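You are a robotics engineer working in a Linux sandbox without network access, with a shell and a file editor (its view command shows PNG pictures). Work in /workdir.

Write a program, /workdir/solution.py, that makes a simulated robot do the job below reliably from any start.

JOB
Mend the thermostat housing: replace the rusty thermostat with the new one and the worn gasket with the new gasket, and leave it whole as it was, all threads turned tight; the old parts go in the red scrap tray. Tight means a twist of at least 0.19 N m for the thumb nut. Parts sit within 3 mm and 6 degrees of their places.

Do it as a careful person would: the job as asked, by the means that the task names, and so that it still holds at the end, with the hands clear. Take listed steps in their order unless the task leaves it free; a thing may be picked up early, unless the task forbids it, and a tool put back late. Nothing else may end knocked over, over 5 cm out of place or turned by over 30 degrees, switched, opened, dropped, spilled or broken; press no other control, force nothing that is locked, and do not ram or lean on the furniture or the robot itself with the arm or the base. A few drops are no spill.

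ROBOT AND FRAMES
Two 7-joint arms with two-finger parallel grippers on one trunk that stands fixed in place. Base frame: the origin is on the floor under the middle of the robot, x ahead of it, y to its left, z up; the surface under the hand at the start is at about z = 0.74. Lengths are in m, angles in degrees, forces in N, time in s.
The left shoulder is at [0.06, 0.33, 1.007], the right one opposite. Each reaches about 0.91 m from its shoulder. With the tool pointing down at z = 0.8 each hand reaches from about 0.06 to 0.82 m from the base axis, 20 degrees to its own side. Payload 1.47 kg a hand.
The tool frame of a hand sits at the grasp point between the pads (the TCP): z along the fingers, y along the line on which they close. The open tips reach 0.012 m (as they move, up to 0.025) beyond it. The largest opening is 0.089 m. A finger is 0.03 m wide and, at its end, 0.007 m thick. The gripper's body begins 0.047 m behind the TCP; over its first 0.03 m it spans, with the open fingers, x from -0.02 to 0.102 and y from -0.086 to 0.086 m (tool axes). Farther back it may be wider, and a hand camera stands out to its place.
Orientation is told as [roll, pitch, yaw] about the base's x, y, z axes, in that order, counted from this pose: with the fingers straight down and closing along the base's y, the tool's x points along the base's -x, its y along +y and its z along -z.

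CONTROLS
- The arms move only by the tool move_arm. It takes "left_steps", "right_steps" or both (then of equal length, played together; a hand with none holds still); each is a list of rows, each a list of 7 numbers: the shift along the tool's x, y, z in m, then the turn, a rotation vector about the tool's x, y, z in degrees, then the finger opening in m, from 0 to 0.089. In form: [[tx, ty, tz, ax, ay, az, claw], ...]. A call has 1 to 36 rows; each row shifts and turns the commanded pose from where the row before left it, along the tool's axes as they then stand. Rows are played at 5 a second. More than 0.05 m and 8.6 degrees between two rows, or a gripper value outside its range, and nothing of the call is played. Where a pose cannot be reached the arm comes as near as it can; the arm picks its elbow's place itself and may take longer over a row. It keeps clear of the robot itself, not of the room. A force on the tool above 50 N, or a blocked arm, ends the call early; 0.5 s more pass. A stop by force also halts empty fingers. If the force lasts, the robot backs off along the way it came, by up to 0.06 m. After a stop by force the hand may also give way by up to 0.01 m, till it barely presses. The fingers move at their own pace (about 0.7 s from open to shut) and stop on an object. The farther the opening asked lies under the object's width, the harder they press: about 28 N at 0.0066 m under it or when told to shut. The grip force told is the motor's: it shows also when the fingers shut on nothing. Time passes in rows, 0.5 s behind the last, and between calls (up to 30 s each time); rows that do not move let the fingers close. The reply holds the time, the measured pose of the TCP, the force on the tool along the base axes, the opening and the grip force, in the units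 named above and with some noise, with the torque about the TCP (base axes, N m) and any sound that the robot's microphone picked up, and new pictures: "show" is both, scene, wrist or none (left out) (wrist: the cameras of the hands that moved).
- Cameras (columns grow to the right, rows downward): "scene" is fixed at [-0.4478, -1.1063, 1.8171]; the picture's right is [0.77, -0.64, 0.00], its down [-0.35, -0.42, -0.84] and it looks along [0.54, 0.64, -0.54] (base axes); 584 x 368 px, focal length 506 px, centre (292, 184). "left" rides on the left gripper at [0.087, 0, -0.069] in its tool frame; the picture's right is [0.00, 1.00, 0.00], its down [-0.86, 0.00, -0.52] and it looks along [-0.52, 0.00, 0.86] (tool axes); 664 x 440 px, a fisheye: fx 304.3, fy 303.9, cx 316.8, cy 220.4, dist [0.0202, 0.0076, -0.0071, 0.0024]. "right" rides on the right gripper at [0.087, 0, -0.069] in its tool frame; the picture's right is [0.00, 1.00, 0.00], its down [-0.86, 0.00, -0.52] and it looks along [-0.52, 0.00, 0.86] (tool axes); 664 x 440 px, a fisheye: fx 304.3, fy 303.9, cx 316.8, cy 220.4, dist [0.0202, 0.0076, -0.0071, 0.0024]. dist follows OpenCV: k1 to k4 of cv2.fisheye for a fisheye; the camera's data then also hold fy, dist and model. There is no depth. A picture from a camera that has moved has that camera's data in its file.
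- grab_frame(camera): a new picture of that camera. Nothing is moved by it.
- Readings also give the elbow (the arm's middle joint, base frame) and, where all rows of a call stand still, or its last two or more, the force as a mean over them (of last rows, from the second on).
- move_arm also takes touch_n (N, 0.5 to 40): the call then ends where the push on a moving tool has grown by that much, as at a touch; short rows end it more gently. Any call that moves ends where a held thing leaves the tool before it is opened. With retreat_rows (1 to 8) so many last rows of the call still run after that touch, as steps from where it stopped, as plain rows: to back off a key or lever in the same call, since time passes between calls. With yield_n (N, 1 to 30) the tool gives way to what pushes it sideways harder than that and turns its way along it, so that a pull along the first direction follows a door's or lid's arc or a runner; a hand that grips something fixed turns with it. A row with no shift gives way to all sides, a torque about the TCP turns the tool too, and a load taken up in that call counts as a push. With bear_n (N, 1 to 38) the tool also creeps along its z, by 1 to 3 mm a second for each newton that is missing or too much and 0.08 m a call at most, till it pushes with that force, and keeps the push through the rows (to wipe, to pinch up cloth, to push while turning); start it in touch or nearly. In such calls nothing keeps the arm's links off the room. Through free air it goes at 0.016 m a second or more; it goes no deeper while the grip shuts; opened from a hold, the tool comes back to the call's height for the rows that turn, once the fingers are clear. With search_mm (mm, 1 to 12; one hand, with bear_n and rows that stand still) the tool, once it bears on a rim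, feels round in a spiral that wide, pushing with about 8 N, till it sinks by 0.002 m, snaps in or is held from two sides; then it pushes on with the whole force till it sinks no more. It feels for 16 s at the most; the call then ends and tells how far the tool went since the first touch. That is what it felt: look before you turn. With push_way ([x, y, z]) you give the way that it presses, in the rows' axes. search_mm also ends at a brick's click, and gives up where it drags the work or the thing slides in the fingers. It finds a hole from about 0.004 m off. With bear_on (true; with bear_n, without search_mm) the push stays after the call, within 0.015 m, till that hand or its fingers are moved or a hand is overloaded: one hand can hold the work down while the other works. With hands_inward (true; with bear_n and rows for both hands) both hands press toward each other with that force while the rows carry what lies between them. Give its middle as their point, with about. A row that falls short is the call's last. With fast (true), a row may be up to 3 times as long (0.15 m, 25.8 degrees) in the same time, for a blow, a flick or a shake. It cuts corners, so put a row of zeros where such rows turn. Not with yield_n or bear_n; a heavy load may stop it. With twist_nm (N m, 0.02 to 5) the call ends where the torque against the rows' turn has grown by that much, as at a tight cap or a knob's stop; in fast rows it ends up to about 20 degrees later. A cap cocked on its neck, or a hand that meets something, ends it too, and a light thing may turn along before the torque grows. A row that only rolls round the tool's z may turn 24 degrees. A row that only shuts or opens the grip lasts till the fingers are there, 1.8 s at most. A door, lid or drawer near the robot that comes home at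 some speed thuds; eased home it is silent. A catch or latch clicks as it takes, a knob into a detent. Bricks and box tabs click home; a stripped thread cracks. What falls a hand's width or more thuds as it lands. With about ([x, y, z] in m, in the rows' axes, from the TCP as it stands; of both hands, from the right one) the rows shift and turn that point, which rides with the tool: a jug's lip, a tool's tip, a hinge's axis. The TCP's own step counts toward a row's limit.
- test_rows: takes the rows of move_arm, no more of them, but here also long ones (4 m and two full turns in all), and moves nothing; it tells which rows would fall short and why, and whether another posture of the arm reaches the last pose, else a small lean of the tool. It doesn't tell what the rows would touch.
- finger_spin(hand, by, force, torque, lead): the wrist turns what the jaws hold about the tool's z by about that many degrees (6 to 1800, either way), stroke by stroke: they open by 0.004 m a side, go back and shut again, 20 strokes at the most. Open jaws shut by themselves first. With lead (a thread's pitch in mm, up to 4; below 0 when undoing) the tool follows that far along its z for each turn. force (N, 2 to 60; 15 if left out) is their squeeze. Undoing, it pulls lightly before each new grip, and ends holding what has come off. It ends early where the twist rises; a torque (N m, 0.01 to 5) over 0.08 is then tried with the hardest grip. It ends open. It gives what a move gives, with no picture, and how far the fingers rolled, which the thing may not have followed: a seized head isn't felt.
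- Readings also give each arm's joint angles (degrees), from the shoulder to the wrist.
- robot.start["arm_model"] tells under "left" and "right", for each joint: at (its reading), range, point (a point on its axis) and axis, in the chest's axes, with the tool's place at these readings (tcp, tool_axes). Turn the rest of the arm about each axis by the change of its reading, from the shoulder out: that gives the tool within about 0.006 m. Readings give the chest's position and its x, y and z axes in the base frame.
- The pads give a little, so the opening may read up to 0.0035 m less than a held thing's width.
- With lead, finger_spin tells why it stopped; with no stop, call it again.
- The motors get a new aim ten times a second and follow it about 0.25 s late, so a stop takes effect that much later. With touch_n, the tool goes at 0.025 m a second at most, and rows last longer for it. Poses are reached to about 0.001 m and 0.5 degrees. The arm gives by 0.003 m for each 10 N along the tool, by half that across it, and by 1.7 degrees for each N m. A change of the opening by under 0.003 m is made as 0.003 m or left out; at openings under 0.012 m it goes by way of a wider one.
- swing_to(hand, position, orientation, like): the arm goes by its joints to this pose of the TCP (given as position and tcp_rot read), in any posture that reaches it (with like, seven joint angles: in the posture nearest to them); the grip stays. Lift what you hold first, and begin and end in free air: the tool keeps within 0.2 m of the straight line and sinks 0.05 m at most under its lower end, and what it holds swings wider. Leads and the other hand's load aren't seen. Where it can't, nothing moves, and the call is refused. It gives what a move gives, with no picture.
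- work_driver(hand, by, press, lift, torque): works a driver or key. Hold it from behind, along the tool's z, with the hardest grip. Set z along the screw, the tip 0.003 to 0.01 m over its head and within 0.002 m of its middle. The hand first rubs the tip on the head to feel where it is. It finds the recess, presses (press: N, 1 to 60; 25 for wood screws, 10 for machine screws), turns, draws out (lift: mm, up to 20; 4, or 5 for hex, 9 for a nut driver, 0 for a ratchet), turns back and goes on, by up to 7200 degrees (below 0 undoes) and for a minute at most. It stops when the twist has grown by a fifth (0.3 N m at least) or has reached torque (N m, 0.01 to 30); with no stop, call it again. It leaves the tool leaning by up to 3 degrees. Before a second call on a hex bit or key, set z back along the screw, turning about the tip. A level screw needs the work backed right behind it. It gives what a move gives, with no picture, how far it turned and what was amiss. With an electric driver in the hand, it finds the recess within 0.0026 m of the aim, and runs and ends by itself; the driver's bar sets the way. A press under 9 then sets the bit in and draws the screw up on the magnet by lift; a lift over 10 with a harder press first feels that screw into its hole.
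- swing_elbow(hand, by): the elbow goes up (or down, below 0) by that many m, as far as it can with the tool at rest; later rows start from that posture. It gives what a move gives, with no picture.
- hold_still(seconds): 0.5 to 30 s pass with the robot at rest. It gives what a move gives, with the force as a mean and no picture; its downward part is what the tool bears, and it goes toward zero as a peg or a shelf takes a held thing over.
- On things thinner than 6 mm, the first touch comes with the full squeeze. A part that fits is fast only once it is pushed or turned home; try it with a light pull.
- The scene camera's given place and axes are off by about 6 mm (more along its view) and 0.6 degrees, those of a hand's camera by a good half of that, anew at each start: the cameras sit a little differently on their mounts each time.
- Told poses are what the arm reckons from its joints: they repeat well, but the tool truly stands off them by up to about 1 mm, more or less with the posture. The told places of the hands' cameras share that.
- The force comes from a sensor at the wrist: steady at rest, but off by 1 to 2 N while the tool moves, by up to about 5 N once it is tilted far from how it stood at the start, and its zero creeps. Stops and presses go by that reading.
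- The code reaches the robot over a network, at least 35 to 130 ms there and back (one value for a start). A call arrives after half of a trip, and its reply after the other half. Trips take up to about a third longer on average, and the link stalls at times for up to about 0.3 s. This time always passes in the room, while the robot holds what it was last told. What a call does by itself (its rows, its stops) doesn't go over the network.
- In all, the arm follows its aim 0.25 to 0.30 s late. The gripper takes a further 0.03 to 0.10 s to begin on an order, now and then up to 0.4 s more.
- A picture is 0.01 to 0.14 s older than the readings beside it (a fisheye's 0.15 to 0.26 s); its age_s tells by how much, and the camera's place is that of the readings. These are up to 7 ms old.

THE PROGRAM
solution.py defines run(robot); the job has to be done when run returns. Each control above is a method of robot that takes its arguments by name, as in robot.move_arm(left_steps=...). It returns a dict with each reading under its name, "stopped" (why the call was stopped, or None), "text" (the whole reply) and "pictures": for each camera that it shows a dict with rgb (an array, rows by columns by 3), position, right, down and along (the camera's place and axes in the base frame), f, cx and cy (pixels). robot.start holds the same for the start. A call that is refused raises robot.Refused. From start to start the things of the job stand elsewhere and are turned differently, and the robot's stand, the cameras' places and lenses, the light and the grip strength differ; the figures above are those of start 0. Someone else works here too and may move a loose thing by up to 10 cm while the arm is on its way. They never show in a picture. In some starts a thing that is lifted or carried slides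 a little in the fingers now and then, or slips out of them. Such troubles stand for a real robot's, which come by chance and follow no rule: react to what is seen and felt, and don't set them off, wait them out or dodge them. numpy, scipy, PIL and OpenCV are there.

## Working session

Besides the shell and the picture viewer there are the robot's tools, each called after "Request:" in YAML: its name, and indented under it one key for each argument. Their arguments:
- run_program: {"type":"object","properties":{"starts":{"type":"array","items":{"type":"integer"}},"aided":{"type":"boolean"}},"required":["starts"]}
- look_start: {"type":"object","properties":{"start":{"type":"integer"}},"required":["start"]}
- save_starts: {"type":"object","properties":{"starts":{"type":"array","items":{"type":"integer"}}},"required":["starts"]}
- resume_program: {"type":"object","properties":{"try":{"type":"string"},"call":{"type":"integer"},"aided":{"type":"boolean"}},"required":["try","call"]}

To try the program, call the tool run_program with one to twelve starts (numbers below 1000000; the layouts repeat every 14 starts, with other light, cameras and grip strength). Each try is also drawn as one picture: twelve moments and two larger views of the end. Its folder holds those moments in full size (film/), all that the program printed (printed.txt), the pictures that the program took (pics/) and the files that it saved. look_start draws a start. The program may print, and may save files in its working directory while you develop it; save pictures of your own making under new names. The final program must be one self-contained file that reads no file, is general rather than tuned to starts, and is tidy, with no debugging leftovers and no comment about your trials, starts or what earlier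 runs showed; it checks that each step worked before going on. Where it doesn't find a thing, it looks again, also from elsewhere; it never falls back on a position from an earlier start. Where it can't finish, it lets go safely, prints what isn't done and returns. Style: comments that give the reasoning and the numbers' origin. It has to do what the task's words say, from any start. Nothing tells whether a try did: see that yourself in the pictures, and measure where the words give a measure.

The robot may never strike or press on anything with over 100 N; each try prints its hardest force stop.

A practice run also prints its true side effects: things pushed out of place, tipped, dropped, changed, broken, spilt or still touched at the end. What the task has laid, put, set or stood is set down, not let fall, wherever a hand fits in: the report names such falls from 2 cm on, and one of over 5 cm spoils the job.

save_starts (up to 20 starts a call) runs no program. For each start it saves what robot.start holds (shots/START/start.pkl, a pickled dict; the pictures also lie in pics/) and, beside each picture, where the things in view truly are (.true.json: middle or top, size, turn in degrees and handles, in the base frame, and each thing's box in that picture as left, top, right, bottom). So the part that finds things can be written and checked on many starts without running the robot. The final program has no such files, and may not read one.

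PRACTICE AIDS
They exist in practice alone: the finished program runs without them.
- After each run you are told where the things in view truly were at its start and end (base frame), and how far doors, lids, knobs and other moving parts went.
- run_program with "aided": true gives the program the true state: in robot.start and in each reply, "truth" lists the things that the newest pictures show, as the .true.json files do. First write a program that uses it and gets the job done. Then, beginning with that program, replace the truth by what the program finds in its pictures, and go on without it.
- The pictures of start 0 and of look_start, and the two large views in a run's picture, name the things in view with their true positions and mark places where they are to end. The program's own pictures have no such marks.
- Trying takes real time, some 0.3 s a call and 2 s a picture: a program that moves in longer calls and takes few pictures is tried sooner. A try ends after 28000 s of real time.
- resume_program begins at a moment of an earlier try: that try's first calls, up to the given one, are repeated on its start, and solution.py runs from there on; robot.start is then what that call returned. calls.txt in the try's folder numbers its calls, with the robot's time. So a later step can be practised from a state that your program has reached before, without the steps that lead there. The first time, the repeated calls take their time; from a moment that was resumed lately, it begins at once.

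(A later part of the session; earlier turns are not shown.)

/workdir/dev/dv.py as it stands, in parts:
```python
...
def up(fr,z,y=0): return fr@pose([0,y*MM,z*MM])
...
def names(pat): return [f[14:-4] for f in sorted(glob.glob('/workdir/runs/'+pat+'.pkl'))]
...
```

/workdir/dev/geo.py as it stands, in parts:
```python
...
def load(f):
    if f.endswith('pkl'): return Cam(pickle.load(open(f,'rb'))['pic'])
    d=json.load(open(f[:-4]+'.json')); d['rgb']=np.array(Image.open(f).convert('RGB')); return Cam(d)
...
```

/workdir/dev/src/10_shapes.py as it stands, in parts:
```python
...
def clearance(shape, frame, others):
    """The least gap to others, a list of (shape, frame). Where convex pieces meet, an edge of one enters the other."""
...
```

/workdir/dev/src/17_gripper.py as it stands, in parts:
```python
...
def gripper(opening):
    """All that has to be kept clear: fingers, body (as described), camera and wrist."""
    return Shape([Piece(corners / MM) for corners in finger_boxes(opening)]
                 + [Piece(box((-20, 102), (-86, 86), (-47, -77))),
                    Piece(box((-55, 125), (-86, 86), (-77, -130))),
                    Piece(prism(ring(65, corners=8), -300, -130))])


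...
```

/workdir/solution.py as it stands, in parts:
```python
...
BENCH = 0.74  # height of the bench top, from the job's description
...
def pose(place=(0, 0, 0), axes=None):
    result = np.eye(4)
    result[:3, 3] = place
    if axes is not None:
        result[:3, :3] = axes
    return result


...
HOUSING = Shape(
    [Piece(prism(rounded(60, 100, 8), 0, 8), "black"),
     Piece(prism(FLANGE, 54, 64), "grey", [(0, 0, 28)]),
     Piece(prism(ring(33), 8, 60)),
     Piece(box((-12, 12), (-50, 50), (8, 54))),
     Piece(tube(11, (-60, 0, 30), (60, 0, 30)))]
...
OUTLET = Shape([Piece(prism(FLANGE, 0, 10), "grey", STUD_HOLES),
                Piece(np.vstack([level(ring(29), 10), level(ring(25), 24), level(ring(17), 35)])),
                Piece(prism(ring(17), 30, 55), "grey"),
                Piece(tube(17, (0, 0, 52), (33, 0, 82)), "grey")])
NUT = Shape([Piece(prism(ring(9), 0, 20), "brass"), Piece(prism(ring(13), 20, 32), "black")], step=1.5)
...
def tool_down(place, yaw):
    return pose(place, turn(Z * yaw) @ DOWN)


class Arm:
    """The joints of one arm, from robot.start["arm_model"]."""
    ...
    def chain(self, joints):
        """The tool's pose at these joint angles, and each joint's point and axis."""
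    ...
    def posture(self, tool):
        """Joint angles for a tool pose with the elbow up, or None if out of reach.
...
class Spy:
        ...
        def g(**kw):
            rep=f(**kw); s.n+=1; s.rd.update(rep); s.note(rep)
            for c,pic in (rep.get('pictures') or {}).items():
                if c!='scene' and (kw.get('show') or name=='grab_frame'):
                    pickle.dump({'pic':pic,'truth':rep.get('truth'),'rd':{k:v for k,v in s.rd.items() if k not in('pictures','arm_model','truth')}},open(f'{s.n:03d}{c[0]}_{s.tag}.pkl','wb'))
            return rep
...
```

```bash
cd /workdir/dev && cat > t15.py <<'E'
from dv import *
for st in (5,6,10):
    s=pickle.load(open(f'/workdir/shots/{st}/start.pkl','rb')); E=[]
    for n in names(f'013_start{st}/*'):
        d=pickle.load(open('/workdir/runs/'+n+'.pkl','rb'))['rd']; h='left' if n.split('/')[1][3]=='l' else 'right'
        a=Arm(s,h); T=a.chain(np.array(d[h+'_joint angles']))[0]; E.append(np.linalg.norm(T[:3,3]-d[h+'_position'])*1e3)
    print(st,np.array(E))
t=time.time(); [a.posture(tool_down([0.55,-0.1,0.85],y)) for y in range(0,360,15)]; print((time.time()-t)/24)
t=time.time(); g=gripper(0.034); print(time.time()-t,len(g.wire),len(HOUSING.wire),len(OUTLET.wire))
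H=pose([0.6,0,BENCH]); t=time.time()
print([round(clearance(g,tool_down([0.6,0.054,0.8665],y),[(HOUSING,H),(OUTLET,up(H,68)),(NUT,up(H,78,-54))])*1e3,1) for y in range(0,360,15)],(time.time()-t)/24)
E
python3 t15.py; cat ../runs/014_start0/log.txt | cut -c1-260; grep -n "nut\|turn" ../runs/008_start0/solution.py | tail -30 | cut -c1-220
```

```text
5 [0.78 0.7  0.9  0.34 0.71 0.66 1.04 0.27 0.64 0.34 0.55 0.47 0.96]
6 [0.23 0.6  0.47 0.85 0.12 0.63 0.7  0.47 0.59 0.77 0.43 0.41 0.52 0.25]
10 [0.49 0.68 1.1  0.89 0.75 0.58 0.43 1.21 0.88 0.74 0.65 0.95 0.33]
0.0006484389305114746
0.014198541641235352 1304 2050 1838
[np.float64(-1.5), np.float64(-1.5), np.float64(-1.3), np.float64(-1.7), np.float64(2.3), np.float64(8.2), np.float64(12.5), np.float64(10.2), np.float64(7.4), np.float64(6.7), np.float64(2.9), np.float64(0.2), np.float64(-1.5), np.float64(-1.5), np.float64(-1.3), np.float64(-1.7), np.float64(2.3), np.float64(8.2), np.float64(12.5), np.float64(10.2), np.float64(7.4), np.float64(6.7), np.float64(2.9), np.float64(0.2)] 0.0023686389128367105
right [0.38, -0.35, 1.05] -90 ik 0.001 dt 1.9 maxdq 48 q [ -4. -31.   0. 132.   0.  79. -94.] dj [-0.7  0.   0.6  0.1  0.2 -0.1 -0.1] e [-0.1 -0.1 -0.2] [ 0.  -0.2 -0.1] z 1.05 1.131 None
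left [0.6, 0.12, 1.0] 60 ik 0.001 dt 2.7 maxdq 57 q [ 21.  21.   0.  85.  -0.  75. -99.] dj [-0.7  0.1  0.8 -0.1 -0.3  0.2 -0. ] e [0.  0.3 0. ] [0.1 0.3 0.1] z 1.0 1.135 None
left [0.6, 0.12, 1.0] 300 ik 0.001 dt 6.2 maxdq 240 q [ 21.  21.   0.  85.  -0.  75. 141.] dj [ 2.2 -0.3 -2.7  0.4  1.  -0.3 -0.5] e [-0.4  0.   0.2] [-0.4 -0.1  0.2] z 1.0 1.0 None
left [0.45, 0.25, 0.88] 40 ik 0.001 dt 6.1 maxdq 269 q [  12.   -6.    0.  140.   -0.   47. -128.] dj [-0.4 -0.1  0.2  0.2  0.3 -0.1 -0.4] e [ 0.   0.2 -0.3] [ 0.   0.2 -0.3] z 0.88 1.001 None
left [0.45, 0.25, 0.88] 2 ik 0.001 dt 1.6 maxdq 38 q [  12.   -6.    0.  140.   -0.   47. -166.] dj [ 2.  -0.  -2.1  0.1  0.   0.1  0. ] e [ 0.   0.2 -0.2] [ 0.   0.2 -0.2] z 0.88 0.88 None
left [0.45, 0.25, 0.88] -12 no
left [0.6, 0.42, 0.88] 180 ik 0.001 dt 3.8 maxdq 157 q [ -9.  20.   0. 106.  -0.  54.  -9.] dj [ 0.4  0.2 -0.6 -0.2  0.4  0.2 -0.2] e [ 0.   0.2 -0.4] [-0.1  0.1 -0.2] z 0.88 0.887 None
left [0.7, 0.0, 0.96] 180 no
left [0.4, 0.2, 0.9] 90 ik 0.001 dt 2.1 maxdq 59 q [ 21. -15.   0. 144.  -0.  51. -69.] dj [-0.  -0.1  0.   0.1  0.  -0.  -0.1] e [0.  0.3 0. ] [0.  0.2 0.1] z 0.88 0.905 None
left [0.35, 0.33, 1.05] 180 ik 0.001 dt 2.1 maxdq 69 q [ -0. -37.   0. 136.  -0.  81.  -0.] dj [-0.2  0.1  0.1 -0.1  0.1  0.1 -0.1] e [0.4 0.4 0.7] [0.4 0.2 0.3] z 0.9 1.05 None
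right [0.8, 0.015, 0.95] -90 no
right [0.5, -0.2, 0.9] -90 ik 0.001 dt 2.2 maxdq 66 q [ 12.  35.   0.  81.   8. 103. -79.] dj [-1.2  0.2  1.8 -0.2 -0.6  0.1  0.8] e [ 0.1  0.6 -0.2] [0.1 0.2 0.3] z 0.9 1.049 None
right [0.5, -0.2, 0.9] -90 ik 0.001 dt 1.7 maxdq 49 q [   0.    4.    0.  129.   49.   58. -121.] dj [-0.4  0.1  0.4 -0.2  0.   0.1  0.1] e [ 0.4 -0.2  0.3] [0.4 0.  0.3] z 0.899 0.903 None
right [0.34, -0.3, 0.9] -200 ik 0.002 dt 3.7 maxdq 147 q [  6. -34.   0. 159.   0.  55.  26.] dj [-0.6  0.   0.7  0.   0.4 -0.1 -0.3] e [-0.4  0.2 -0.2] [-0.3  0.2 -0.1] z 0.9 0.905 None
t: 45.1
left_position: [0.3505, 0.3301, 1.0503]
left_tcp_rot: [0.0, -0.1, 179.9]
left_force: [-0.2, -0.1, 0.2]
left_mean force: [-0.25, -0.18, 0.17]
left_torque: [0.01, -0.02, -0.01]
left_width: 0.0889
left_gripper_force: 0.1
left_joint angles: [-0.1, -37.2, 0.1, 135.9, 0.0, 81.4, -0.2]
left_elbow: [-0.0749, 0.33, 1.272]
right_position: [0.3397, -0.2998, 0.8999]
right_tcp_rot: [0.0, 0.0, 160.1]
right_force: [-0.2, 0.3, 0.0]
right_mean force: [-0.05, 0.12, 0.14]
right_torque: [-0.04, -0.02, 0.0]
right_width: 0.0889
right_gripper_force: 0.1
right_joint angles: [5.5, -33.8, 0.7, 158.8, 0.4, 55.0, 25.7]
right_elbow: [-0.059, -0.341, 1.2798]
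right joints allow a turn about the tool's z of: [200.0, -260.0]
chest position: [-0.0001, -0.0001, 1.0069]
chest axes: [[1.0, 0.0, 0.0], [0.0, 1.0, 0.0], [0.0, 0.0, 1.0]]
4:def rot(rpy): return Rot.from_euler('xyz',rpy,degrees=True).as_matrix()@R0
5:def rpy(R): return Rot.from_matrix(R@R0).as_euler('xyz',degrees=True)
6:def unit(v): v=np.asarray(v,float); return v/np.linalg.norm(v)
7:def rv2m(v): return Rot.from_rotvec(v,degrees=True).as_matrix()
8:def m2rv(R): return Rot.from_matrix(R).as_rotvec(degrees=True)
12:    return np.linalg.norm(f+0.076*u-SH[h]), np.degrees(np.arctan2(u@R[:,1],u@R[:,0]))%360
19:        s.last=rep; s.rd.update(rep); return rep
21:    def pose(s,h): return np.array(s.rd[h+'_position'],float),rot(s.rd[h+'_tcp_rot'])
35:        return [[float(v) for v in r] for r in out]
52:        return rep
61:        return rep
72:        return pic
73:def tr(b,names=('thumb nut',)):
```

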